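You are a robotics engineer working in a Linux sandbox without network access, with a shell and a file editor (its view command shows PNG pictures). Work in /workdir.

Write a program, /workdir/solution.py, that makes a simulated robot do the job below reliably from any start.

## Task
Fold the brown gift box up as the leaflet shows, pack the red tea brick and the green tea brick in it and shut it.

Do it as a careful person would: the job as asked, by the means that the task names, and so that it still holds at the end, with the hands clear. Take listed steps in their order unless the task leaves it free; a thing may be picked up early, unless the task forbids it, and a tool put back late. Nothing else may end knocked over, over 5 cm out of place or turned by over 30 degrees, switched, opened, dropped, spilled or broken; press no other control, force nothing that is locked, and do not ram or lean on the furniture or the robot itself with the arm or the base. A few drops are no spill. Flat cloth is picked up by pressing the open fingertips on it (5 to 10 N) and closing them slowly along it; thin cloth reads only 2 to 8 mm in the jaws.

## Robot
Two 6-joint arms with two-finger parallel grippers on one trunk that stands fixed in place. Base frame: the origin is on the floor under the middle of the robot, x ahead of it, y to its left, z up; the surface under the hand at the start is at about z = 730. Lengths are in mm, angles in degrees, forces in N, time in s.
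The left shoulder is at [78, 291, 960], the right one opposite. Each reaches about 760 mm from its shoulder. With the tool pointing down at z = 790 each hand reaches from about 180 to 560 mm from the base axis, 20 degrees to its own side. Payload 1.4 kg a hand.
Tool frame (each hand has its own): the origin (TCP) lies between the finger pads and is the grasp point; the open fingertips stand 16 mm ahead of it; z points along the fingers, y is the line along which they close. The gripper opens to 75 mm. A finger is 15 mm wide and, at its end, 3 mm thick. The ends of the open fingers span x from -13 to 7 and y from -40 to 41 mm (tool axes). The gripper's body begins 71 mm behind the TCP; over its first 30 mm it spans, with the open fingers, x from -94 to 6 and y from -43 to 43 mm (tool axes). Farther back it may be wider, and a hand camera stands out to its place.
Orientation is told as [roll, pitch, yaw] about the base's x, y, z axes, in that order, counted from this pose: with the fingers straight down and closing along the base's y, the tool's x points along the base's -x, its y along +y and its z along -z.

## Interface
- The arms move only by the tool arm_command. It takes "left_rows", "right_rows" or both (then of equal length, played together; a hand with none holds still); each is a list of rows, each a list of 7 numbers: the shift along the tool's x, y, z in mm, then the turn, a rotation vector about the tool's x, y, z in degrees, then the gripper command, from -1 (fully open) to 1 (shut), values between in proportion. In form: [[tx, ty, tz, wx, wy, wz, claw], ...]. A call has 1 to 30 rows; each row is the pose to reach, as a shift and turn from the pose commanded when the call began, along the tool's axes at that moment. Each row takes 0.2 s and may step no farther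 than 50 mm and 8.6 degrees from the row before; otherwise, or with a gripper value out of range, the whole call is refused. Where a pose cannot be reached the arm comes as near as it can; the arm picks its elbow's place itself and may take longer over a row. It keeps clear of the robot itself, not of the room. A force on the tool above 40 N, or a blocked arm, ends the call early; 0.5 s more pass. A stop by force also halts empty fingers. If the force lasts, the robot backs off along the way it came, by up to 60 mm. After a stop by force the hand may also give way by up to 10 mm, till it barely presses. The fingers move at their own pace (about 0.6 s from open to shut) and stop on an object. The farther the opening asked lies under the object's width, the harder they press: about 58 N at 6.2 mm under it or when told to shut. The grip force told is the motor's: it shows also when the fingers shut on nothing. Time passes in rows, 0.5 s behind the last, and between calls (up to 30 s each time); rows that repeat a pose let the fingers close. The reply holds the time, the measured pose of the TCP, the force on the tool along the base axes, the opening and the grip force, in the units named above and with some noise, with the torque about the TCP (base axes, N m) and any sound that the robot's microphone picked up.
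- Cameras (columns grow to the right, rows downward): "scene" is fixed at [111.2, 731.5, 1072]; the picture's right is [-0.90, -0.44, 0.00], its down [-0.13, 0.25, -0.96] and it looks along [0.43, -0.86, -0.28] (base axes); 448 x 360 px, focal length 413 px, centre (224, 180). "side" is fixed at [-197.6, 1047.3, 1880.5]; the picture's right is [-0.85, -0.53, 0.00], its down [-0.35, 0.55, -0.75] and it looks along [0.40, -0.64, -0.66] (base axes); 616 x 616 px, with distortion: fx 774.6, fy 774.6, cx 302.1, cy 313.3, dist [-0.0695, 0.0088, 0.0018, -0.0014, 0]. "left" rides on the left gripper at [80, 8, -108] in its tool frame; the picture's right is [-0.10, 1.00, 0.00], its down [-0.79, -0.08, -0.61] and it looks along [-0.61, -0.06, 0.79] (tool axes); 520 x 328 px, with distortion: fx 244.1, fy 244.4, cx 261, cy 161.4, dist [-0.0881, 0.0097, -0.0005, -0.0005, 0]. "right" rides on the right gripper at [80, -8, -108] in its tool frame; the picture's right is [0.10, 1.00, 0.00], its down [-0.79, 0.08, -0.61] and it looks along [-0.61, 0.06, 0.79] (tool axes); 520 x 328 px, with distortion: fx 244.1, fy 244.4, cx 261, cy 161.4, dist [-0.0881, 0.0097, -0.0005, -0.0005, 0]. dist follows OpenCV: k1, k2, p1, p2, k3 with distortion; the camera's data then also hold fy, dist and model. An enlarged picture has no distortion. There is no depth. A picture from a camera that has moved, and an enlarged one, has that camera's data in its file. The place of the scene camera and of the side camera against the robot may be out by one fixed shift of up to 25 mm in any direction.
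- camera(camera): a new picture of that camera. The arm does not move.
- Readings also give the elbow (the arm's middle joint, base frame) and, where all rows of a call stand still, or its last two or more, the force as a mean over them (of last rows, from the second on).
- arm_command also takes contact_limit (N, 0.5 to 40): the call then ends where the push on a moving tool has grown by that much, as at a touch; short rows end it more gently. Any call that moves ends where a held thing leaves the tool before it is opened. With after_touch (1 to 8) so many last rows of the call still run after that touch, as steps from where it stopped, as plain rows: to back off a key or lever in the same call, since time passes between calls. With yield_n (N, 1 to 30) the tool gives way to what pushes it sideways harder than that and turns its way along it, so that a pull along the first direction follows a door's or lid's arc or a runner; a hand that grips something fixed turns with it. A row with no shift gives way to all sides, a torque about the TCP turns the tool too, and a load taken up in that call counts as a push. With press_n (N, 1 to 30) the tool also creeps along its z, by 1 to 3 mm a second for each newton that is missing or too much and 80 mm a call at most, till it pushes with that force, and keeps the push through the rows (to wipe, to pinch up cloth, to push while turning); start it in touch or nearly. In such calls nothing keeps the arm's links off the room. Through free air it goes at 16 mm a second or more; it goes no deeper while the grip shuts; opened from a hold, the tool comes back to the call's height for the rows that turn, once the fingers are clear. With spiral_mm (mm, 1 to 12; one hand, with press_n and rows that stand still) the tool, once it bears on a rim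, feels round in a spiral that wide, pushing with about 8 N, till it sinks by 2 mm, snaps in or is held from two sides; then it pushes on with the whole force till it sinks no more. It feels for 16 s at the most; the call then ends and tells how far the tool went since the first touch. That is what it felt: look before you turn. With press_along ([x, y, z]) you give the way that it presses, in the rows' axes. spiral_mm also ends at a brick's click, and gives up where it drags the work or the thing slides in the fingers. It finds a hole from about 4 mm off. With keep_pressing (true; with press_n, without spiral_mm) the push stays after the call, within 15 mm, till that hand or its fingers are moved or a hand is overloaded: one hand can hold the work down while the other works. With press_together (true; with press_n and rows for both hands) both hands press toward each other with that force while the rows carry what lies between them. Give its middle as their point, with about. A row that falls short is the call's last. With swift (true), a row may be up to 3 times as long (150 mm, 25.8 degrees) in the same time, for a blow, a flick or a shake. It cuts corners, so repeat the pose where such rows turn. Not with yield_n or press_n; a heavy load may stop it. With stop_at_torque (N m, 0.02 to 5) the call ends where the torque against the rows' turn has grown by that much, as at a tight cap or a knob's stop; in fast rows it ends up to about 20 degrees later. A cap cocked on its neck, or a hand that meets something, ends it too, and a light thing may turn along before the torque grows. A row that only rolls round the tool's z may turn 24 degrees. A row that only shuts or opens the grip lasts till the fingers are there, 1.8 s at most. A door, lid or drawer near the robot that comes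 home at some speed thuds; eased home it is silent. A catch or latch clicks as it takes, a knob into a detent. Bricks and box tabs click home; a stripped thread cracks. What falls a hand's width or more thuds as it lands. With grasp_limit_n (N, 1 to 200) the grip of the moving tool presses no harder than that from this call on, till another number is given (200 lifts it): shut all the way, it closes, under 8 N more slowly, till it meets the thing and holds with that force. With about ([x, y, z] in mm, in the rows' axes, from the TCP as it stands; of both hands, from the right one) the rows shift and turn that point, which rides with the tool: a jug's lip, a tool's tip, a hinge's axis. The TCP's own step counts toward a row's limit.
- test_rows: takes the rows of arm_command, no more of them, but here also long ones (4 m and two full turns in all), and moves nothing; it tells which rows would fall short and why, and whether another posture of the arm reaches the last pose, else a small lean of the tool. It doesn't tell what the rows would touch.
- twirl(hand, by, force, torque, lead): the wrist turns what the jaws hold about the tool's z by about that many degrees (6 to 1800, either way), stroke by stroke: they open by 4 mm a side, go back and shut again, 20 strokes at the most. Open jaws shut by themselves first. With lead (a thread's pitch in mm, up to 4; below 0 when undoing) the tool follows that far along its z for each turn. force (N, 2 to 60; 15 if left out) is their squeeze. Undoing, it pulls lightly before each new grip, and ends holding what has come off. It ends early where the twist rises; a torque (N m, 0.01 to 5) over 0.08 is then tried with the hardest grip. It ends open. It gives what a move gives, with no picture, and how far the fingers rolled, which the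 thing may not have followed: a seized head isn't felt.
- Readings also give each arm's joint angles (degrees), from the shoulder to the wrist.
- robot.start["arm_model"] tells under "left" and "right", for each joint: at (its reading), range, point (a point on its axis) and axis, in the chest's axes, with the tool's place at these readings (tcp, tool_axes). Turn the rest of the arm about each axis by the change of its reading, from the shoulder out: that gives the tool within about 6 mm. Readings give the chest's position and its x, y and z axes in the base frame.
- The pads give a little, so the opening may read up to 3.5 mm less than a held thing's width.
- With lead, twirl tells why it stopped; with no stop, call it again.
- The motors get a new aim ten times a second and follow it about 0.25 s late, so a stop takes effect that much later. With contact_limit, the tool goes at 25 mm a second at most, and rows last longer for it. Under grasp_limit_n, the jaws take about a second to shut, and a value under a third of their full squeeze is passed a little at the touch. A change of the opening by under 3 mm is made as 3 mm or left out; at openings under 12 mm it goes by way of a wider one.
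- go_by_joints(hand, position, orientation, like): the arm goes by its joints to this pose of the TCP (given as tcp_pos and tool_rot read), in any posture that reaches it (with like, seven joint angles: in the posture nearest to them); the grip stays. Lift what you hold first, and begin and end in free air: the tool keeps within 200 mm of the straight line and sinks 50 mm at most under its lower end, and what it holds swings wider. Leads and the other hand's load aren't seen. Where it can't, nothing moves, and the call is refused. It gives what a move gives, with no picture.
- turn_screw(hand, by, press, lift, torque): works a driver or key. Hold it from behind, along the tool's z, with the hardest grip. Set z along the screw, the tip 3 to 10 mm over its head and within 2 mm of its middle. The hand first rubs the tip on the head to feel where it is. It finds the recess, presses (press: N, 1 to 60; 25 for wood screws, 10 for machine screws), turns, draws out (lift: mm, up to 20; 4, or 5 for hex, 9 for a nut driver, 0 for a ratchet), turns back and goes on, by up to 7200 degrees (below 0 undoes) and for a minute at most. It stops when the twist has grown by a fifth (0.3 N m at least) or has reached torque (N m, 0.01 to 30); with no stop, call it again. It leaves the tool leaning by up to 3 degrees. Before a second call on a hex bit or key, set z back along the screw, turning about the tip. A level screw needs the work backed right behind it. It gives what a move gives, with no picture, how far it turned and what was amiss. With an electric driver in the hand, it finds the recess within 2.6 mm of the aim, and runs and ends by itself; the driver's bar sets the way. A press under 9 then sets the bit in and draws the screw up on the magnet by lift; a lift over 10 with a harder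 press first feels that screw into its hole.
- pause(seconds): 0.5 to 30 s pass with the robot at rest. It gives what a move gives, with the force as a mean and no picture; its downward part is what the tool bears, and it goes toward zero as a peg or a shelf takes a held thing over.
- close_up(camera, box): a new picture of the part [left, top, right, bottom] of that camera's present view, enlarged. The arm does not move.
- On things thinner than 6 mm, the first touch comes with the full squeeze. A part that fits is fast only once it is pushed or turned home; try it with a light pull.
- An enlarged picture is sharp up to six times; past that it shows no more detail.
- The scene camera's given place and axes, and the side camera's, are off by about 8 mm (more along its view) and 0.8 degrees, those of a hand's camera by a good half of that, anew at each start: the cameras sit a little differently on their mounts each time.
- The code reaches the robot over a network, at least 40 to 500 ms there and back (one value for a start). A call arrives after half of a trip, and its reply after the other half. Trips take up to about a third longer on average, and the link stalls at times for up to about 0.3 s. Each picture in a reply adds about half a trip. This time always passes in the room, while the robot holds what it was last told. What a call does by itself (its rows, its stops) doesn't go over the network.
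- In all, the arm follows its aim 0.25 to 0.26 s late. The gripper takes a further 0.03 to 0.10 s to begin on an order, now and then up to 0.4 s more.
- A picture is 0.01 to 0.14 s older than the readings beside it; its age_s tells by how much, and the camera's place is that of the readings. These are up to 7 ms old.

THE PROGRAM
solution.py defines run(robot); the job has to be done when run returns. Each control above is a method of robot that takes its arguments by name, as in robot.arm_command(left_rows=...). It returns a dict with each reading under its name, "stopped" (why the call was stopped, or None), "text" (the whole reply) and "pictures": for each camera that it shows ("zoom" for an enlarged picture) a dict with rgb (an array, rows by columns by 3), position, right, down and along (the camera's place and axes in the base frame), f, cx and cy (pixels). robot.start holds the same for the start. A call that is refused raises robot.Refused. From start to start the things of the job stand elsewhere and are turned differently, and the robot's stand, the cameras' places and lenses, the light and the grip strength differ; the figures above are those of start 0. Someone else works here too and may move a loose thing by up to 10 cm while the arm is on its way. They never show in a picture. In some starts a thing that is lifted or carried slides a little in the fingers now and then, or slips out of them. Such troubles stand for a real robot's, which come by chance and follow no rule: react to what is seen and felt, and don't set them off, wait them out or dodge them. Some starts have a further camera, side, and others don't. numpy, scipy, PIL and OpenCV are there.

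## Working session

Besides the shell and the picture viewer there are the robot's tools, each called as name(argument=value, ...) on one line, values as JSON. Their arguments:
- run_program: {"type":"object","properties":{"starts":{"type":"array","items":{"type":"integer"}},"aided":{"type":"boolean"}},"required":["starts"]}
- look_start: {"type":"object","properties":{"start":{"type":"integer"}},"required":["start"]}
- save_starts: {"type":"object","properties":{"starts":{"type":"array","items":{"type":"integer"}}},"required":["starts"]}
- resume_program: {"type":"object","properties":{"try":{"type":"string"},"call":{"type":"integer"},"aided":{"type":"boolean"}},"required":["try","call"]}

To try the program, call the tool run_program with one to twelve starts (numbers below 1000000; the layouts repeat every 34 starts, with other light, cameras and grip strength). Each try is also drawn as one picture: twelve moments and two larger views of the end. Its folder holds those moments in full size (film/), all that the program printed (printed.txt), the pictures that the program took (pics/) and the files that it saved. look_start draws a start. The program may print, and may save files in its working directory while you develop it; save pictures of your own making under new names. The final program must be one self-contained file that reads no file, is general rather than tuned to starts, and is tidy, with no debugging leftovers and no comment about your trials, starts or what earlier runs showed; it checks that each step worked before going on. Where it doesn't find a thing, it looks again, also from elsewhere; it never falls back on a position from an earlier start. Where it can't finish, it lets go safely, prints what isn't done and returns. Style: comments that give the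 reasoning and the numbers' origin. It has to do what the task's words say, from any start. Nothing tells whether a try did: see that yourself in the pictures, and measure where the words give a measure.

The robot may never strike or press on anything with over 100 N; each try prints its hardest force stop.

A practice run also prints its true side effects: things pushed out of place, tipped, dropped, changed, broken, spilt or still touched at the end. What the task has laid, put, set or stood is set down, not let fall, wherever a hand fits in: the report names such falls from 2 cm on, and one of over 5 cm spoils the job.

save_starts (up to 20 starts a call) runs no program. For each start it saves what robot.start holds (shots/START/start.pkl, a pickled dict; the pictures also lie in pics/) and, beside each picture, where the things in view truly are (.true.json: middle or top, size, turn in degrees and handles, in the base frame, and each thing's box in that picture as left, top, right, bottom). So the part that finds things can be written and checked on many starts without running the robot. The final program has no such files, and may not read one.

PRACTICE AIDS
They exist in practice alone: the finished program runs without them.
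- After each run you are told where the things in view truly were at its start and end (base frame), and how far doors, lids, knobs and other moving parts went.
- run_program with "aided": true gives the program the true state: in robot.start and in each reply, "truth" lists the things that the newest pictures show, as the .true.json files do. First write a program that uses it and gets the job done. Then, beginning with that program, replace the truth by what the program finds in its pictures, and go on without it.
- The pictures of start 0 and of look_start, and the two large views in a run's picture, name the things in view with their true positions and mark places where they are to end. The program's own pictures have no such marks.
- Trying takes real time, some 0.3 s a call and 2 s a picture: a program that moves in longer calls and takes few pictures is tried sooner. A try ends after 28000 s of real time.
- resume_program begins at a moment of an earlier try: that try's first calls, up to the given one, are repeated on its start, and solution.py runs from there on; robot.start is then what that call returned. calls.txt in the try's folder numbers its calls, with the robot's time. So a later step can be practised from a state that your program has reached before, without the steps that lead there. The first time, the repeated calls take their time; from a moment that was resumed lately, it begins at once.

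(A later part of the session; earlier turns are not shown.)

```bash
cd /workdir; cat src/f_work.py
```

```text
# ---------------------------------------------------------------- the pieces of work
class Crease:
    """Tool poses about a crease. Its frame has y inward and z up; a positive roll leans the hand inward."""

    def __init__(self, frame, flip, lean):
        self.frame, self.flip, self.lean = frame, flip, lean

    def tool(self, y, z, roll, inner=0.0):
        """The pose (box frame) with the point `inner` mm inward of the fingertips' middle at (y, z)."""
        axes = rot(X, -roll) @ rot(Y, self.lean) @ rot(Z, 90 - 90 * self.flip) @ DOWN
        return self.frame @ tool_at((0, y, z), axes, self.flip * inner)

    def where(self, tool, inner=0.0):
        """(y, z) of that point for a tool pose in the box frame."""
        return carry(inv(self.frame) @ tool, (0, self.flip * inner, TIP))[1:]


def on_panel(angle, reach, off=0.0):
    """(y, z) of a point `reach` out from the crease and `off` to the inside of the panel's middle plane."""
    return vec(-reach * cos(angle) + off * sin(angle), CARD / 2 + reach * sin(angle) + off * cos(angle))


def clear_of_walls(M, front):
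    """Whether the shut fingers at M (box frame) keep off the sides, and off the front wall if that stands."""
    P = carry(M, np.concatenate([np.linspace(tip, root, 30) for tip, root in (
        ((6.5, y, TIP), (6.5, 5 * y, -40)) for y in (3, -3))] + [np.linspace((-6, 0, TIP), (-80, 0, -60), 40)]))
    P = P[P[:, 2] < 50]
    return not ((abs(P[:, 1]) > 72) & (abs(P[:, 0]) < 125)).any() and not (front and (P[:, 0] < -50).any())


def holding_stances(point, away, front=False, cost=0):
    """Ways to stand shut fingertips on the base at `point`, upright or leaning toward `away` (degrees)."""
    tilts = [(0, 0)] + [(lean, away + turn) for lean in (15, 28) for turn in (-50, 0, 50)]
    poses = [(lean, tool_at((*point, CARD), rot(rot(Z, way) @ Y, lean) @ rot(Z, yaw) @ DOWN))
             for lean, way in tilts for yaw in range(0, 360, 45)]
    return [Stance([M, shifted(M, 50 * Z)], 0, cost + lean / 10) for lean, M in poses if clear_of_walls(M, front)]


class Work:
    """A piece of work for one hand. If it has `holds`, the other hand presses the base down meanwhile."""
    hands, holds, hand, stance, hold = HANDS, (), HANDS[0], None, None
    least = ENOUGH  # with a smaller margin, the box is moved first
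    shapes = ()  # the crease angles that it may leave, done or not
    needs_table = np.zeros((1, 3))  # box points that must lie over the table

    @staticmethod
    def gap(balls, hold_balls):
        return gap_between(balls, hold_balls).min()

    def suits(self, boxes, rig):
        """Whether the box may lie so, the arms' reach apart."""
        return (self.needs_table @ np.swapaxes(boxes[..., :3, :3], -1, -2))[..., 0].min(-1) + boxes[..., 0, 3] > rig.near - 18

    def start(self, rig, hand, stance, hold):
        self.rig, self.world, self.hand, self.stance, self.hold = rig, rig.world, hand, stance, hold

    def placed(self, M, push=(0, 0, 0)):
        """A box-frame pose in the base frame, commanded past it so far that the tips push so (box frame, N)."""
        box = self.world.box()
        return loaded(self.hand, box @ M, box[:3, :3] @ push)

    def tool(self):
        return inv(self.world.box()) @ self.rig.true(self.hand)

    def go(self, *way, **options):
        return self.rig.go(self.hand, *way, **options)

    def touch(self, tool):
        """Lowers the hand in steps to where the box-frame pose `tool` should touch. Returns how much higher it does."""
        self.go(self.placed(shifted(tool, 8 * Z)), step=10)
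        offset, free = self.rig.settle(self.hand, self.placed(shifted(tool, 8 * Z))) * (1, 1, 0), self.rig.force(self.hand)[2]
        for height in (4, 1.5, -1, -4, -7):
            self.go(shifted(self.placed(tool), offset + height * Z), step=3)
            if self.rig.force(self.hand)[2] > max(free, 0) + 3:
                break
        log('touch', height, f1(offset), f1(self.tool()[:3, 3] - tool[:3, 3]), f0(self.rig.force(self.hand)))
        return self.tool()[2, 3] - tool[2, 3]

    def hold_down(self, press):
        rig, hand = self.rig, OTHER[self.hand]
        down, above = self.hold.poses[:2]
        rig.travel(hand, self.world.box() @ above, 0)
        rig.look(hand)
        down = self.world.box() @ down
        rig.go(hand, shifted(down, 8 * Z), step=12, hold=0)
        rig.go(hand, loaded(hand, down, -0.7 * press * Z), step=3, hold=2)
        for _ in range(3):
            missing = press - rig.force(hand)[2]
            if missing < 4:
                break
            rig.go(hand, shifted(rig.aim(hand), -min(missing / 2.5, 5) * Z), step=3, hold=2)
        st('hold')

    def grip_card(self, force):
        self.rig.grip(self.hand, 0, force)
        st('gripped')
        if not self.rig.has_card(self.hand):
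            raise Again('the jaws have missed the card')

    def let_up(self):
        hand = OTHER[self.hand]
        self.rig.go(hand, self.world.box() @ self.hold.poses[1], step=12)


class Panel(Work):
    """Stands up a panel that lies flat on the table, with one hand: pinch, bite, and squeeze past upright."""
    BITE, BITE_WIDTH = 55, 22
    inside, roll, misses = 6, 37, 0  # of the pinch

    def __init__(self, name, frames, length, overfold=0, enough=0, swing=124):
        self.name, self.length, self.overfold, self.enough, self.swing = name, length, overfold, enough, swing
        self.shapes = [{name: angle} for angle in range(0, 105, 6)]
        self.needs_table = np.array([carry(frame, (0, -length - 15, 0)) for frame in frames])
        creases = [Crease(frame, flip, lean) for frame in frames for flip in (1, -1) for lean in (0, -8, 8, -15, 15)]
        self.stances = [Stance(self.passes(c), 45, abs(c.lean) / 3, crease=c) for c in creases]

    def passes(self, crease):
        return [crease.tool(5, 0, self.roll, 22), crease.tool(-self.length, 5, self.BITE - 90),
                crease.tool(-self.length - 10, 45, self.BITE - 90), crease.tool(14, 22, 34), crease.tool(0, 70, 0)]

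    def approach(self, step):
        """Goes to where the step begins, and looks."""
        rig, crease, length = self.rig, self.stance.crease, self.length
        if step == self.pinch:
            width = self.inside + length + 6
            rig.travel(self.hand, self.placed(crease.tool(self.inside, 45, -2, width / 2)), width, clear=40)
        elif step == self.bite:
            rig.travel(self.hand, self.lower_pad((-length - 12, 30), self.BITE_WIDTH), self.BITE_WIDTH, clear=25)
        else:
            rig.travel(self.hand, self.placed(crease.tool(length + 10, length + 14, 3, OPEN / 2)), OPEN, clear=45)
        rig.look(self.hand, self.shapes)

    def land(self, inside, roll, width):
        """Sets the inner fingertip down `inside` the crease. Returns the height that it reads there."""
        return CARD + self.touch(self.stance.crease.tool(inside, CARD, roll, width / 2)) - 0.5

    def pinch(self):
        """Clamps the panel between its crease and its cut edge and rolls the hand about the crease.

        Both fingertips must bear at first: the inner on the card, the outer on the table, 2.8 mm lower. The hand's
        true roll is known to 2 degrees only, so another is tried after a miss. The edge would soon slide off the
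        pad's end, so a first, short roll only bends it up for a second. Returns whether both went through.
        """
        rig, crease, length, inside, press = self.rig, self.stance.crease, self.length, self.inside, 27
        span, level, rolls = inside + length, (-3, -5.2, -1)[self.misses % 3], 0

        def at(roll, width, force, above=0, y=inside):
            return self.placed(crease.tool(y, floor + above, roll, width / 2), -force * Z)

        def rolled(roll):  # as the panel rises, the inner fingertip slides up to the crease and the jaws follow
            return at(roll, np.interp(roll, (10, 25), (span - 2, min(span - 2, length - 4.7 * (inside > 4)))), press)

        floor = self.land(inside + 2, level, span + 6)
        with suppress(Again):  # a panel that pops out of the jaws ends the call
            for roll in 22, self.roll:
                self.go(at(level, span + 6, 0.6 * press, y=inside + 2), (at(level, span, press), span), step=2.5, turn=4)
                floor -= np.clip((press - 4 - rig.force(self.hand)[2]) / 2.5, 0, 4)
                st('level', level)
                clamped = at(level, span, press)
                self.go((clamped, 0), clamped, clamped, *map(rolled, np.linspace(0, roll, 9)[1:]),
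                        turn=2.4, hold=2 + 6 * rolls, grasp_limit_n=12.5)
                st('rolled', f1(crease.where(self.tool(), rig.width(self.hand) / 2)))
                if rig.width(self.hand) < length - 9:
                    break
                self.go((at(roll, span + 6, press / 2), span + 6), hold=2, loose=True, grasp_limit_n=200)
                rolls += 1
        if rolls < 2:
            self.go(shifted(rig.true(self.hand), 14 * Z), loose=True)
        self.go((at(10, span + 12, 0, 6 if rolls == 2 else 20), span + 12), at(0, span + 12, 0, 35), loose=True, grasp_limit_n=200)
        self.misses += rolls == 0
        self.world.expect(self.name, max((4, 14, 0.63 * self.roll)[rolls], self.world.angle(self.name)), 4)
        self.world.loosen(Tracker.BOX, 3, 1)
        st('pinched', rolls)
        return rolls == 2

    def lower_pad(self, point, width, roll=BITE - 90):
        return self.placed(self.stance.crease.tool(*point, roll, -width / 2))

    def feel_table(self, width):
        """Touches the table outside the raised edge with the lower finger. Returns the height that it reads."""
        # The finger's back touches 1.5 mm under its pad's end.
        return vec(0, self.touch(self.stance.crease.tool(-self.length - 12, 1.5, self.BITE - 90, -width / 2)))

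    def bite(self):
        """Slips the lower pad under the raised edge, shuts, and swings the panel up about its crease."""
        rig, crease, length, width, to = self.rig, self.stance.crease, self.length, self.BITE_WIDTH, self.swing
        along, across = on_panel(self.BITE, 1) - on_panel(self.BITE, 0), on_panel(self.BITE, 0, 1) - on_panel(0, 0)
        edge, lift = on_panel(self.world.angle(self.name), length), self.feel_table(width)
        depth = min(16, (edge[1] - 4.4) / along[1])
        before, under = edge + 5 * along - width / 2 * across + lift, edge - 1.2 * across - depth * along + lift
        before[1] = max(before[1], under[1] + 1)
        self.go(self.lower_pad(before + (-2, 5), width), self.lower_pad(before, width), step=5)
        offset = rig.settle(self.hand, self.lower_pad(before, width))
        self.go(shifted(self.lower_pad(under + (1.5, 0), width), offset), step=3, hold=2)
        st('under', f1(under), f1(crease.where(self.tool(), -width / 2)), f1(offset))
        rig.grip(self.hand, 0, 45, rows=3)
        st('bit')

        def swung(angle):
            return self.placed(crease.tool(*(on_panel(angle, length - depth) + lift), angle - 90))

        if rig.width(self.hand) < 1:
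            self.go((self.lower_pad(before + (-2, 5), width), width), step=5, grasp_limit_n=200)
            self.world.expect(self.name, self.world.angle(self.name) - 6, 5)
            return
        self.world.loosen(Tracker.BOX, 10, 3)
        self.go(swung(self.BITE), *map(swung, np.linspace(self.BITE, to, 10)), step=4, turn=4, hold=12)
        st('swung')
        flat = 1.2 < rig.width(self.hand) < 2.4  # wider, the pads had only the edge between them, at a slant
        self.world.expect(self.name, (0.54 if flat else 0.42) * to, 8)
        self.go(*map(swung, np.linspace(to, 75, 5)), (swung(75), 30), swung(75), swung(75),
                self.placed(crease.tool(*on_panel(75, length + 25), -15)), loose=True, grasp_limit_n=200)
        st('bitten')

    def squeeze(self):
        """With the inner fingertip standing on the card, the outer one folds the panel far past upright."""
        rig, crease, length, overfold, press = self.rig, self.stance.crease, self.length, self.overfold, 27
        first = self.world.angle(self.name)
        inside = min(OPEN - 10 - length * cos(min(first, 90)), length + 20)  # the outer finger clears the edge by 10
        self.go(self.placed(crease.tool(inside, length + 8, 3, OPEN / 2)), hold=0)
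        floor = self.land(inside, 3, OPEN)

        def at(angle, force=press):
            y, z = on_panel(angle, length - 9, -2) - (inside, 4)  # a leaning finger stands on its back corner
            roll = min(np.degrees(np.arctan2(z, -y)), np.interp(angle, (75, 120), (3, 28)))
            width = (inside * sin(angle) + 2.6 * cos(angle) + 2) / sin(angle - roll)
            push = crease.frame[:3, :3] @ vec(0, force / 9, -force)  # the inward part spares the inner tip's friction
            return self.placed(crease.tool(inside, floor, roll, width / 2), push), width

        self.go(self.placed(crease.tool(inside, floor, 3, OPEN / 2), -0.85 * press * Z), step=3)
        self.go(*map(at, np.linspace(70, overfold, 16)), step=3, turn=2.5, hold=2)
        st('over', f'in{inside:.0f} w{at(overfold)[1]:.0f}', f1(crease.where(self.tool(), rig.width(self.hand) / 2) - (0, floor)))
        rig.wait(10)
        st('held')
        self.world.expect(self.name, 0.57 * overfold, 6)
        for ear in (name for name in HINGES if PANELS[name][0] == self.name):
            self.world.expect(ear, -11, 3)  # a side folded so far wedges its ears backward
        self.go(*[at(angle, 12) for angle in (130, 115, 100, 85)], (at(70, 3)[0], OPEN), step=5, turn=5, hold=0, loose=True)
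        self.go(self.placed(crease.tool(inside, length + 20, 3, OPEN / 2)), step=15, hold=0, loose=True)
        self.world.loosen(Tracker.BOX, 3, 1)
        st('squeezed')

    def next_step(self, enough, doubt=0):
        angle = self.world.angle(self.name)
        if angle > enough:
            return None
        return self.pinch if self.length * sin(min(angle, 90)) < 8 else self.bite if angle < 56 + doubt else self.squeeze

    def do(self):
        """The angle shows best from where the next step begins, so each step is chosen again from there."""
        enough = self.enough
        for _ in range(12):
            step = self.next_step(enough)
            self.approach(step)
            if step in (self.next_step(enough, doubt) for doubt in (-4, 4)):
                if step is None:
                    return
                step()
                enough -= 2 * (step == self.squeeze)  # each further squeeze gains less than a picture errs
        raise Again(f'the {self.name} does not stay up')


def side_work(side):
    s = SIGN[side]
    return Panel(side + ' side', [planar(x, 81.5 * s, 90 + 90 * s) for x in (0, -40, 40)], 39.4, 151, 84)


def wing_work(side):
    s = SIGN[side]
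    return Panel(side + ' lid wing', [planar(178, 77 * s, 90 + 90 * s)], 31.3, 165, 88)


def flap_work():
    """The flap is folded no farther than it must be: its spring against the front wall holds the lid shut."""
< truncated lines 277-566 >
...     The back wall has the longer lever, so it stands upright when the lid is 20 degrees past that.
        """
        wall = np.interp(turn, (self.turn, max(110, self.turn + 50)), (self.wall, 90))
        return on_panel(wall, 39) + on_panel(turn, reach, off) - on_panel(0, 0)

    def behind(self, crease, turn, back=0.0):
        """The pose with the shut fingers behind the lid's end."""
        if turn < 65:  # the lid's end rides on the finger's back, which thickens by 0.17 mm for each mm
            end = self.point(turn, 122.6, -1.4)
            under = np.clip((end[1] - 7) / sin(55), 0, 30)
            tip = end + under * vec(cos(55), -sin(55)) - (2.5 + 0.17 * under) * vec(sin(55), cos(55))
        else:
            tip = self.point(turn, 92, -np.interp(turn, (65, 180), (4.5, 2.7)))
        return crease.tool(tip[0] - back, max(tip[1], 5), -35)

    def pushing(self, turn, force=2):
        """2 N near the lid's end make the crease's moment."""
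        return self.placed(self.behind(self.stance.crease, turn), force * vec(-sin(turn), 0, cos(turn)))

    def note_angles(self):
        self.wall = self.world.angle('back wall')
        self.turn = self.wall + self.world.angle('lid')

    def get_behind(self):
        self.note_angles()
        self.rig.travel(self.hand, self.placed(shifted(self.behind(self.stance.crease, self.turn, 45), 25 * Z)), 0, clear=25)
        self.rig.look(self.hand, [shape for shape in self.shapes if shape['back wall'] < 60])
        self.note_angles()
        self.go(*[self.placed(self.behind(self.stance.crease, self.turn, back)) for back in (25, 0)], step=8, hold=0)


class BackUp(Lid):
    """Lifts the lid by its flap, gets a finger under it, and pushes till the back wall stands."""
    name = 'back wall'
    shapes = [{'back wall': wall, 'lid': lid} for wall in (0, 10, 20, 32, 43) for lid in (0, 8, 25, 45)]

    def __init__(self):
        self.stances = [Stance([self.on_flap(c, 0), self.on_flap(c, 42), self.behind(c, 12, 45), self.behind(c, 55),
                                self.behind(c, 112)], 20, abs(c.lean) / 4, crease=c) for c in self.creases]
        self.holds = holding_stances((-10, 25), 180, True) + holding_stances((-10, -25), 180, True)

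    def on_flap(self, crease, turn, up=14):
        """The pose with the flap between the jaws; it stands about 65 degrees off the lid."""
        roll = -20 + 0.76 * turn
        return crease.tool(*(self.point(turn, 122.6) + up * vec(sin(roll), cos(roll))), roll)

    def lift(self):
        rig, crease = self.rig, self.stance.crease
        self.wall = self.turn = 0
        rig.travel(self.hand, self.placed(self.on_flap(crease, 0, 55)), 34)
        rig.look(self.hand)
        self.go(self.placed(self.on_flap(crease, 0)), step=12)
        self.grip_card(45)
        self.go(*[self.placed(self.on_flap(crease, turn), 1.5 * Z) for turn in np.linspace(5, 42, 8)], step=12, hold=10)
        st('lifted')
        *lowering, low = (self.placed(self.on_flap(crease, turn)) for turn in (32, 22, 14))
        self.go(*lowering, low, (low, 34), low, low, self.placed(self.on_flap(crease, 14, 60)), loose=True, grasp_limit_n=200)
        self.world.expect('back wall', 10, 4)
        self.world.expect('lid', 4, 3)
        st('let go')

    def do(self):
        rig, world, crease = self.rig, self.world, self.stance.crease
        self.hold_down(15)
        self.note_angles()
        if self.turn < 9:
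            self.lift()
        self.get_behind()
        if self.turn < 7:
            raise Again('the lid still lies flat')
        self.go(*map(self.pushing, self.turn + (114 - self.turn) * np.linspace(0, 1, 20) ** 1.3), step=14, hold=6)
        st('stands')
        self.go(*map(self.pushing, np.linspace(112, 55, 8)), self.placed(self.behind(crease, 55, 40)), hold=0)
        world.expect('back wall', 43, 5)
        world.expect('lid', 8, 4)
        rig.look(self.hand, self.shapes)
        self.let_up()
        st('back up')
        if world.angle('back wall') < 30:  # an ear has stood in its way
            rig.done -= {side + ' back ear' for side in HANDS}
            raise Again('the back wall has not come upright')


class Shut(Lid):
    """One hand leans the lid over and pins the box; the other takes the lid's end in its open jaws and tucks it in.

    Its outer fingertip folds the flap and its inner one keeps the lid down. Only the flap's spring against
    the inner wall holds the lid shut, so the flap is folded no farther than it must be to go in.
    """
    name, least = 'lid', 11
    ROLL, DEPTH, WIDTH = -45, 19, 21  # the front hand's lean, how far from the flap's crease it bears, its opening
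    shapes = [{'back wall': wall, 'lid': lid, 'lid flap': flap} for wall, lid, flap in (
        (87, 93, 85), (86, 89, 89), (86, 84, 94), (43, 8, 56), (48, 25, 58), (52, 44, 60), (52, 58, 62))]

    def __init__(self):
        self.stances = [Stance([self.behind(c, 55, 45), self.behind(c, 95), self.behind(c, 150), self.on_ridge(),
                                self.on_ridge()], 0, crease=c) for c in self.creases if not c.lean]
        creases = [Crease(FRONT, flip, 0) for flip in (1, -1)]
        self.holds = [Stance([self.on_wall(c), shifted(self.on_wall(c), vec(-20, 0, 40)), self.thumb(c, 142, 55),
                              self.thumb(c, 156, 55), self.astride(c, 46, -30), *self.round_flap(c),
                              self.astride(c, 43, 3), self.astride(c, 75, 3), c.tool(-60, 115, -15)], 0, crease=c)
                      for c in creases]

    @staticmethod
    def gap(balls, hold_balls):
        """The two hands pass their poses in step."""
        return min(gap_between(a, b) for a, b in zip(balls, hold_balls))

    def on_wall(self, crease):
        return crease.tool(3, 41.8, self.ROLL, -2.5)

    def round_flap(self, crease):
        """The way up from the wall top, clear of the flap of the leaning lid."""
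        return [shifted(self.on_wall(crease), vec(x, 0, z)) for x, z in ((-45, 20), (-45, 85))]

    @staticmethod
    def on_ridge(up=0, back=0):
        """The pose that rests the slanted edge of the fingers' fin on the ridge between back wall and lid."""
        axes = HALF_TURN[:3, :3] @ DOWN
        return pose(axes, vec(67.5 + back, 0, 41.3 + up) - axes @ vec(-24, 0, -3.5))

    def thumb(self, crease, turn, flap, back=0):
        """The pose with the outer fingertip on the flap, when the lid's root has given `back` mm."""
        slant = 270 - turn - flap
        y, z = (vec(133.3 + back, 40.4) + 122.6 * vec(cos(turn), sin(turn)) - self.DEPTH * vec(sin(slant), cos(slant))
                + (CARD / 2 + 1.3) * vec(-cos(slant), sin(slant)) - 1.3 * vec(sin(self.ROLL), cos(self.ROLL)))
        return crease.tool(y, z, self.ROLL, -self.WIDTH / 2 - 1.3)

    def astride(self, crease, z, roll):
        """The pose with the outer fingertip over the wall top and the inner one over the lid."""
        return crease.tool(3, z, roll, -self.WIDTH / 2)

    def tuck(self):
        """Returns the offset that the front hand's friction took."""
        rig, world, front, crease, flap_side = self.rig, self.world, OTHER[self.hand], self.stance.crease, self.hold.crease
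        rest = world.angle('lid flap')

        def thumb(turn, flap):
            """The pose that the readings should show, and the push that makes the crease's 0.095 N m."""
            folded = np.clip((flap - rest) / (100 - rest), 0, 1)
            M = world.box() @ self.thumb(flap_side, turn, flap, -2.3 + 5.3 * folded)
            push = world.box()[:3, :3] @ (vec(-cos(turn), 0, -sin(turn)) * 95 / self.DEPTH * folded)
            return shifted(M, 0.8 * (push - M[:3, 2] * (push @ M[:3, 2]))), push

        def pushing(turn, flap):
            return shifted(loaded(front, *thumb(turn, flap)), offset)

        def note(tag):
            st(tag, f1(crease.where(self.tool())), f1(flap_side.where(inv(world.box()) @ rig.true(front), -self.WIDTH / 2)))

        self.hold_down(18)
        self.get_behind()
        self.go(*map(self.pushing, np.linspace(self.turn, 145, 16)), self.pushing(150, 0), step=14)
        note('leaning')
        world.expect('back wall', 90, 2)
        world.expect('lid', 60, 4)
        rig.go(front, world.box() @ shifted(self.on_wall(flap_side), 6 * Z), step=6, hold=0)
        rig.go(front, *(world.box() @ self.round_flap(flap_side)), (shifted(thumb(140, rest)[0], 10 * Z), self.WIDTH), step=20)
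        rig.look(front)
        rig.go(front, thumb(144, rest)[0], step=8)
        offset = rig.settle(front, thumb(144, rest)[0])
        rig.go(front, *[pushing(turn, rest) for turn in (148, 152, 156)], step=5, loose=True)
        note('taken')
        self.go(shifted(rig.aim(self.hand), 10 * Z), self.placed(self.behind(crease, 150, 80)), self.placed(self.on_ridge(60)))
        rig.look(self.hand)
        self.go(self.placed(self.on_ridge(10)), step=12)
        behind = rig.settle(self.hand, self.placed(self.on_ridge(10)))
        self.go(shifted(self.placed(self.on_ridge(), (-4, 0, -17)), behind), step=3, hold=2)
        note('ridge')
        for _ in range(3):
            missing = 21 - rig.force(self.hand)[2]
            if missing < 3:
                break
            self.go(shifted(rig.aim(self.hand), -min(missing / 2, 5) * Z), step=3, hold=2)
            note('ridge')
        world.loosen(Tracker.BOX, 4, 1.5)
        world.expect('lid', 66, 3)
        rig.look(front)
        note('placed')
        behind = rig.aim(self.hand)[:3, 3] - self.placed(self.on_ridge(), (-4, 0, -20))[:3, 3]

        def pin(forward):
            return shifted(self.placed(self.on_ridge(), (-forward, 0, -20)), behind)

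        for turn, flap, forward in ((156, 70, 6), (158, 85, 7), (159, 96, 8), (160, 106, 8), (165, 107, 8), (169.5, 105, 8)):
            rig.go(front, pushing(turn, flap), step=2, hold=2, beside=pin(forward), loose=True)
            note(f'turn{turn}')
        over = world.box() @ self.astride(flap_side, 44, -30)
        rig.go(front, shifted(loaded(front, over, -2 * Z), offset), step=2, turn=2, hold=2, beside=pin(4), loose=True)
        note('released')
        self.go(self.placed(self.on_ridge(10)), step=3, hold=0)
        self.go(self.placed(self.on_ridge(70, 110)))
        for name, angle in self.shapes[0].items():
            world.expect(name, angle, 2)
        return offset

    def do(self):
        rig, world, front, flap_side = self.rig, self.world, OTHER[self.hand], self.hold.crease
        self.note_angles()
        if self.turn < 165:
            offset = self.tuck()
        else:
            offset = vec(0, 0, 0)
            rig.travel(front, world.box() @ self.astride(flap_side, 75, 3), self.WIDTH)
        for enough in (176, 173, 170):  # pictures tell the lid's turn to 5 degrees
            down = world.box() @ self.astride(flap_side, 43, 3)
            rig.go(front, *[shifted(loaded(front, down, -force * Z), offset) for force in (3, 10)], step=3, turn=3, hold=10, loose=True)
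            st('pressed')
            rig.go(front, shifted(down, 15 * Z), step=4, hold=0, loose=True)
            rig.go(front, world.box() @ flap_side.tool(-60, 115, -15), hold=10)
            world.loosen(Tracker.BOX, 5, 2)
            rig.look(front, self.shapes)
            self.note_angles()
            st('shut', self.turn)
            if self.turn > enough:
                return
            if self.turn < 160:  # the flap is not in
                break
            rig.go(front, world.box() @ self.astride(flap_side, 75, 3))
        raise Again('the lid does not stay shut')


class Handle(Work):
    """Slides the box over the table by one of its standing sides."""
    name = 'moving the box'

    def __init__(self, sides):
        self.stances = []
        for side, x, flip, lean in itertools.product(sides, (0, -20, 20), (1, -1), (0, -15, 15)):
            crease = Crease(planar(x, 81.5 * SIGN[side], 90 + 90 * SIGN[side]), flip, lean)
            grasp = crease.tool(-1, 18, -3)
            fin = carry(grasp, np.linspace((-6, 0, TIP), (-51.5, 0, -33), 20))
            if abs(fin[fin[:, 2] < 46, 0]).max() < 48:  # clear of the ears
                self.stances.append(Stance([grasp, crease.tool(-3, 70, -3)], 30, abs(lean) / 5))

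    def legs(self, way, rig):
        """Splits the way into parts (hand, stance, box poses), each as long as one grip can take the box."""
        grips = list(itertools.product(HANDS, self.stances))
        margin, found, at = np.array([margins(*grip, way, rig)[0] for grip in grips]), [], 0
        while at < len(way) - 1:
            least = np.minimum.accumulate(margin[:, at:], axis=1)
            counts = (least > ENOUGH).sum(1)
            best = max(range(len(grips)), key=lambda i: (counts[i], least[i, max(counts[i] - 1, 0)]))
            if counts[best] < 2:
                break
            found.append((*grips[best], way[at:at + counts[best]]))
            at += counts[best] - 1
        return len(way) - 1 - at, found

    def do(self, way):
        rig, world = self.rig, self.world
        grasp, above = self.stance.poses
        rig.travel(self.hand, self.placed(above), 36)
        rig.look(self.hand)
        self.go(self.placed(grasp), step=12)
        self.grip_card(45)
        held = inv(world.box()) @ rig.true(self.hand)
        try:
            self.go(*[box @ grasp for box in way], step=14, turn=4, hold=2)
        finally:
            box = rig.true(self.hand) @ inv(held)
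            world.x[Tracker.BOX] = *box[:2, 3], heading(box)
            world.loosen(Tracker.BOX, 10, 3)
        here = rig.true(self.hand)
        self.go((here, 30), here, here, self.placed(above), step=15, loose=True, grasp_limit_n=200)
        rig.look(self.hand)
        st('moved')


class Drag(Work):
    """Draws the box over the table with the open fingertips pressed on its base, where no side can be gripped."""
    name, WIDTH = 'drawing the box nearer', 50

    def __init__(self):
        poses = [(lean, tool_at((20, 0, CARD), rot(Z, yaw) @ rot(Y, lean) @ DOWN))
                 for yaw in range(0, 360, 30) for lean in (0, -15, 15, -28)]
        self.stances = [Stance([M, shifted(M, 55 * Z)], self.WIDTH, abs(lean) / 10) for lean, M in poses]

    def do(self, goal):
        rig, world = self.rig, self.world
        down, above = self.stance.poses
        rig.travel(self.hand, self.placed(above), self.WIDTH)
        rig.look(self.hand)
        down, before = shifted(down, self.touch(down) * Z), world.box()
        pressing, shift = self.placed(down, -10 * Z), goal[:3, 3] - before[:3, 3]
        self.go(pressing, step=3)
        try:
            self.go(shifted(pressing, shift + 16 * unit(shift)), step=6, hold=2)  # the soft arm trails by that much
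        finally:
            world.x[:2] += (rig.true(self.hand) - before @ down)[:2, 3] - 6 * unit(shift)[:2]
            world.loosen(Tracker.BOX, 15, 5)
        st('dragged', f0(shift))
        self.go(shifted(rig.aim(self.hand), 15 * Z), self.placed(above), step=10)
        rig.look(self.hand)
```

```bash
cd /workdir; sed -n 275,570p src/f_work.py
```

```text
def flap_work():
    """The flap is folded no farther than it must be: its spring against the front wall holds the lid shut."""
    return Panel('lid flap', [planar(228.3, 0, 90)], 30.7, enough=46, swing=104)


class Ear(Work):
    """Grips an ear by its faces and twists it round its crease. A push would only bend the side inward."""
    IN = 62  # from this angle on, the rising wall pushes the ear farther in rather than jamming on it

    def __init__(self, side, end):
        s, e = SIGN[side], 1 if end == 'back' else -1
        self.FAR = 148 if end == 'back' else 140
        self.name, self.side = f'{side} {end} ear', side + ' side'
        self.corner, self.out, self.inward = vec(63.2 * e, 81.5 * s, 0), e * X, -s * Y
        self.holds = holding_stances((190, -40 * s), -25 * s) + holding_stances((0, -33 * s), -90 * s, end == 'back')
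        passes = (0, 60), (0, 17), (50, 17), (100, 17), (self.FAR, 17), (90, 60)
        self.stances = [Stance([self.at(angle, fin, lean, z) for angle, z in passes], 20, abs(lean) / 4 + (fin < 0),
                               grasp=(fin, lean)) for fin, lean in ((1, 0), (1, -10), (1, 10), (-1, -5), (-1, -14))]

    def at(self, angle, fin, lean, z):
        """The tool pose on the ear at `angle`; fin is 1 if the fingers' fin points away from the crease."""
        way = cos(angle) * self.out + sin(angle) * self.inward
        axes = np.c_[-fin * way, np.cross(Z, fin * way), -Z] @ rot(Y, lean)
        return tool_at(self.corner + (30 if fin > 0 else 39) * way + z * Z, axes)

    def do(self):
        rig, world = self.rig, self.world

        def at(angle, z=17):
            return self.placed(self.at(angle, *self.stance.grasp, z))

        self.hold_down(26)
        first = max(world.angle(self.name), 0) / 2
        rig.travel(self.hand, at(first, 60), 54)
        rig.look(self.hand)
        self.go(at(first), step=12)
        self.grip_card(50)
        self.go(*map(at, np.linspace(first, self.FAR, 22)), turn=8, hold=3)
        st('ear far', f1(self.tool()[:3, 3] - (inv(world.box()) @ at(self.FAR))[:3, 3]))
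        rig.wait(5)
        if not rig.has_card(self.hand):
            raise Again('the ear has slipped out')
        world.expect(self.name, 80, 4)
        world.loosen(Tracker.BOX, 3, 1.5)
        self.go(*map(at, np.linspace(self.FAR, 80, 9)), (at(80), 24), at(80), at(80), at(80, 60),
                step=15, turn=8.2, loose=True, grasp_limit_n=200)
        rig.look(self.hand)
        self.let_up()
        st('ear done')
        if world.angle(self.name) < self.IN:
            raise Again('the ear has sprung back')


FRONT = planar(-66.6, 0, -90)


def front_shapes(*angles):
    return [dict(zip(('front wall', 'wall top', 'inner wall'), shape)) for shape in itertools.product(*angles)]


class FrontEdge(Panel):
    """Pinches the inner wall's edge off the table, so that a finger gets under it."""
    inside, roll = 2, 27  # the inner fingertip stands on the narrow wall top

    def __init__(self):
        super().__init__('inner wall', [planar(-112.3, 0, -90)], 37.4)
        for stance in self.stances:  # the finger's fin must pass between the ears
            stance.crease.frame = stance.crease.frame @ planar(-15 * stance.crease.flip, 0, 0)

    def passes(self, crease):
        return [crease.tool(5, 0, self.roll, 22), crease.tool(5, 0, 0, 22), crease.tool(0, 70, 0)]

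    def do(self):
        for _ in range(6):
            self.approach(self.pinch)
            if self.pinch():
                return
        raise Again('the inner wall does not come off the table')


class FrontUp(Panel):
    """Ploughs under the raised edge, lifts the front wall, and creases the fold at its top.

    Rolled over uncreased, that fold gives too late: the inner wall ends too high for its slots.
    """

    def __init__(self):
        super().__init__('front wall', [FRONT], 83.1)
        for stance in self.stances:
            stance.crease.frame = stance.crease.frame @ planar(-12 * stance.crease.flip, 0, 0)
        self.holds = holding_stances((35, 25), 0) + holding_stances((35, -25), 0)
        self.shapes = front_shapes((0, 14, 30, 45), (0, 25, 54), (0, 14))

    def passes(self, crease):
        return [crease.tool(y, z, self.BITE - 90, -18) for y, z in ((-95, 3), (-95, 30), (-35, 55))] + [
            crease.tool(-39, 3, 20), crease.tool(-32, 80, 0)]

    def creased(self):
        """Uncreased, the two folds rest at 35 degrees together at the most; creased, at 60 or more."""
        return self.world.angle('wall top') + self.world.angle('inner wall') > 50

    def lift(self):
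        """Takes the edge between the jaws and bends the front wall up. Returns the height that the table reads."""
        rig, crease, roll, width, table = self.rig, self.stance.crease, self.BITE - 90, 36, vec(0, 0)
        edge = carry(inv(FRONT) @ panel_frames(self.world.angles())['inner wall'], (-149.7, 0, 0))[1:]
        first = np.degrees(np.arctan2(edge[1], -edge[0]))

        def under(angle, reach, force=0):
            return self.placed(crease.tool(*(on_panel(angle, reach) + table), roll, -width / 2), force * X)

        if edge[1] < 3:
            rig.done.discard('inner wall')
            raise Again('the inner wall lies flat')
        if edge[1] < 25:  # the lower pad's end goes in half way between the table and the edge
            table, gap = self.feel_table(width), max(0.45 * first - 1, 0.5)
            self.go(under(gap + 2, 94), under(gap, 92), step=4)
            offset = rig.settle(self.hand, under(gap, 92))
            self.go(shifted(under(gap, 74), offset), shifted(under(gap + 8, 68), offset), step=4, hold=0)
        else:
            self.go(*[self.placed(crease.tool(*(edge + out * vec(sin(roll), cos(roll))), roll)) for out in (25, -12)], step=8)
        st('ploughed', f1(edge))
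        self.go(*[under(angle, 64, angle / 16) for angle in np.linspace(min(first + 8, 72), 72, 6)], step=8, hold=5)
        st('raised')
        return table[1]

    def crease_top(self, table):
        """The inner fingertip lays the front wall flat again while the outer finger folds the rest up against it.

        The outer fingertip stands on the table, so that the inner one cannot slide down the sloping wall.
        """
        rig, crease = self.rig, self.stance.crease

        def astride(y, roll, width, force):
            return self.placed(crease.tool(y, CARD + table, roll, -width / 2), -force * Z), width

        def clamped(roll, force=15):
            return self.placed(crease.tool(-38, CARD + table, roll), -force * Z)

        self.go(astride(-57, -35, 32, 0), step=7, hold=0, loose=True)
        st('deep', f1(crease.where(self.tool(), rig.width(self.hand) / 2) - (0, table)))
        self.go(astride(-57, -24, 29, 7), astride(-57, -12, 27, 13), astride(-57, 0, 26, 18), step=4, turn=3, hold=2, loose=True)
        st('bent', f1(crease.where(self.tool(), rig.width(self.hand) / 2) - (0, table)))
        self.go(astride(-52, 0, 21, 17), astride(-47, 0, 16, 16), (clamped(0), 0), step=3, hold=5, loose=True, grasp_limit_n=45)
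        st('clamped', f1(crease.where(self.tool()) - (0, table)))
        held = rig.has_card(self.hand)
        if held:
            self.go(clamped(20), turn=4, hold=15, loose=True)
            st('creased', f1(crease.where(self.tool()) - (0, table)))
        for name, angle in front_shapes([16], [54 if held else 25], [14])[0].items():
            self.world.expect(name, angle, 6 if held else 14)
        self.go(*[clamped(-12, 4)] * held, (clamped(-12, 4), 36), clamped(-12, 4),
                *[self.placed(crease.tool(*tip)) for tip in ((-34, 25, -5), (-30, 80, 0))], step=12, loose=True, grasp_limit_n=200)

    def do(self):
        self.hold_down(22)
        self.rig.travel(self.hand, self.lower_pad((-105, 30), 36), 36, clear=25)
        self.rig.look(self.hand, self.shapes)
        if not self.creased():
            self.crease_top(self.lift())
            self.rig.look(self.hand, self.shapes)
        self.let_up()
        st('front up')
        if not self.creased():
            raise Again('the fold at the top of the front wall is not creased')


class FrontRoll(Work):
    """Stands the front wall up with the outer finger and rolls the inner wall down with the inner one."""
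    name = 'tabs'
    LEAN, WIDE = -42, 64
    clicks = 0  # how many had been heard when the wall was last seen down

    def __init__(self):
        creases = [Crease(FRONT, flip, lean) for flip in (1, -1) for lean in (0, -10, 10, -20, 20)]
        self.stances = [Stance([self.behind(c, 10, 20), self.behind(c, 90)] + [self.over(c, 55), self.at(c, 100)[0], c.tool(4, 3, 0)],
                               45, abs(c.lean) / 4, crease=c) for c in creases]
        # The nearer the other hand stands, the less the box tips.
        self.holds = sum((holding_stances((x, y), 0, cost=(x - 25) / 10) for x in (25, 45) for y in (30, -30)), [])
        self.shapes = front_shapes([88], [83], [98]) + front_shapes((52, 32, 14), (48, 25), (62, 38, 14))

    def behind(self, crease, angle, back=0):
        """The pose with the outer finger behind the top of the front wall."""
        tip = on_panel(angle, 31, -1.4) if angle > 90 + self.LEAN else (
            on_panel(angle, 39, -1.4) + 8 * vec(-sin(self.LEAN), -cos(self.LEAN)))
        return crease.tool(tip[0] - back, max(tip[1], 2.5), self.LEAN, -self.WIDE / 2)

    @staticmethod
    def over(crease, width):
        """The pose from which the inner fingertip comes down on the inner wall's face, past its edge."""
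        return crease.tool(-1.4, 34, -53, -width / 2)

    @staticmethod
    def at(crease, turn):
        """Pose and opening with the inner wall turned so far from straight up, the front wall upright."""
        top, reach = min(turn - 12, 88), np.interp(turn, (90, 120, 147), (25, 31, 37))
        y, z = (vec(0, 40.4) + 6.7 * vec(sin(top), cos(top)) + reach * vec(sin(turn), cos(turn))
                + CARD / 2 * vec(-cos(turn), sin(turn)))
        roll = np.interp(turn, (62, 90, 135, 147), (-42, -27, -6, 0))
        width = (y + CARD / 2) / cos(roll)
        return crease.tool(y, z, roll, width / 2), width

    def clicked(self):
        """Each of the two tabs clicks as it goes in, and again if it comes out."""
        return (self.rig.clicks - self.clicks) % 4 == 2

    def roll(self, felt):
        """The outer finger holds the wall against the ears with 15 N; the inner one folds the inner wall down."""
        rig, crease, stop = self.rig, self.stance.crease, 15

        def outer():
            return crease.where(self.tool(), -rig.width(self.hand) / 2)

        def pushing(M, force):
            return self.placed(shifted(M, felt), force)

        def at(turn):
            M, width = self.at(crease, turn)
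            inward, down = (np.interp(turn, (62, 95, 147), force) for force in ((stop - 2, 7, 5), (0, 8, 9)))
            return pushing(M, (inward, 0, -down)), width

        angles = np.linspace(self.world.angle('front wall'), 90, 9)
        self.go(*[pushing(self.behind(crease, angle), stop * angle / 90 * X) for angle in angles], step=6, hold=4)
        st('stood', stop, f1(outer()), f1(felt))
        self.go(*[(pushing(self.over(crease, width), stop * X), width) for width in (self.WIDE, 55, 47, 47)], step=4, turn=3, hold=0)
        st('over', f1(crease.where(self.tool(), rig.width(self.hand) / 2)), f1(outer()))
        self.go(at(62), step=4, turn=3, hold=1, loose=True)
        st('ready', f1(crease.where(self.tool(), rig.width(self.hand) / 2)), f1(outer()))
        self.go(*map(at, np.linspace(65, 147, 14)), step=4, turn=3, hold=1, loose=True)
        st('turn147', f1(crease.where(self.tool(), rig.width(self.hand) / 2)), f1(outer()))

    def lock(self, felt):
        """A squeeze brings the tabs over their slots, and the pads wipe them down. A hard one holds them up
        by its friction, so the force differs from try to try. The jaws take a limit only as they shut."""
        crease = self.stance.crease

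        def down(width, above, force=0):
            return self.placed(shifted(crease.tool(-1.4, CARD + above, 0, -width / 2), felt), (5, 0, -force))

        self.go((down(30, 3, 4), 30), step=3, loose=True)
        st('down')
        for limit in (16, 22, 13):
            self.go(down(30, 8), (down(26, 8), 0), down(9, 8), step=2.5, hold=4, loose=True, grasp_limit_n=limit)
            st('squeezed', f1(crease.where(self.tool())))
            self.go(*[down(9, 0, 25)] * 5, down(9, 0, 6), step=2.5, loose=True)
            st('wiped', f1(crease.where(self.tool())))
            if self.clicked():
                break
            self.go((down(18, 3), 18), (down(30, 6), 30), step=6, loose=True, grasp_limit_n=200)
        self.go((self.placed(crease.tool(3, 10, 0)), 40), hold=2, loose=True, grasp_limit_n=200)
        st('opened')
        self.go(self.placed(crease.tool(3, 60, 0)), step=15, loose=True)

    def do(self):
        rig, world, crease = self.rig, self.world, self.stance.crease
        self.hold_down(22)
        rig.travel(self.hand, self.placed(crease.tool(-58, 60, self.LEAN, -self.WIDE / 2)), self.WIDE)
        rig.look(self.hand, self.shapes)
        if world.angle('front wall') < 80:
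            self.clicks = rig.clicks
        felt = self.touch(crease.tool(-54, 2, self.LEAN, -self.WIDE / 2)) * Z
        self.roll(felt)
        self.lock(felt)
        for name, angle in (self.shapes[0] if self.clicked() else self.shapes[1]).items():
            world.expect(name, angle, 3 if self.clicked() else 10)
        rig.look(self.hand, self.shapes)
        if not self.clicked() and world.angle('front wall') > 80:  # the tabs stand on their slots' edges
            top = crease.tool(4.5, 42, 0)
            self.go((self.placed(shifted(top, 12 * Z)), 0))
            top = shifted(top, self.touch(top) * Z)
            self.go(self.placed(top, -24 * Z), step=2.5, hold=3)
            st('pressed')
            self.go(self.placed(shifted(top, 20 * Z)), step=10)
        self.let_up()
        st('rolled')
        if not self.clicked() or world.angle('front wall') < 80:
            raise Again('the front wall does not lock')
        for name, angle in self.shapes[0].items():
            world.expect(name, angle, 2)


BACK = planar(66.7, 0, 90)


class Lid(Work):
    """What raising the back wall and shutting the lid have in common: a push on the lid's outer face."""
    creases = [Crease(BACK, flip, lean) for flip in (1, -1) for lean in (0, -10, 10, -20, 20)]
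    wall, turn = 0, 0  # the back wall's angle at rest, and the lid's against the table

    def point(self, turn, reach, off=0.0):
        """(y, z) of a point `reach` along the lid, which has turned so far from lying flat.

        The back wall has the longer lever, so it stands upright when the lid is 20 degrees past that.
        """
        wall = np.interp(turn, (self.turn, max(110, self.turn + 50)), (self.wall, 90))
        return on_panel(wall, 39) + on_panel(turn, reach, off) - on_panel(0, 0)
```

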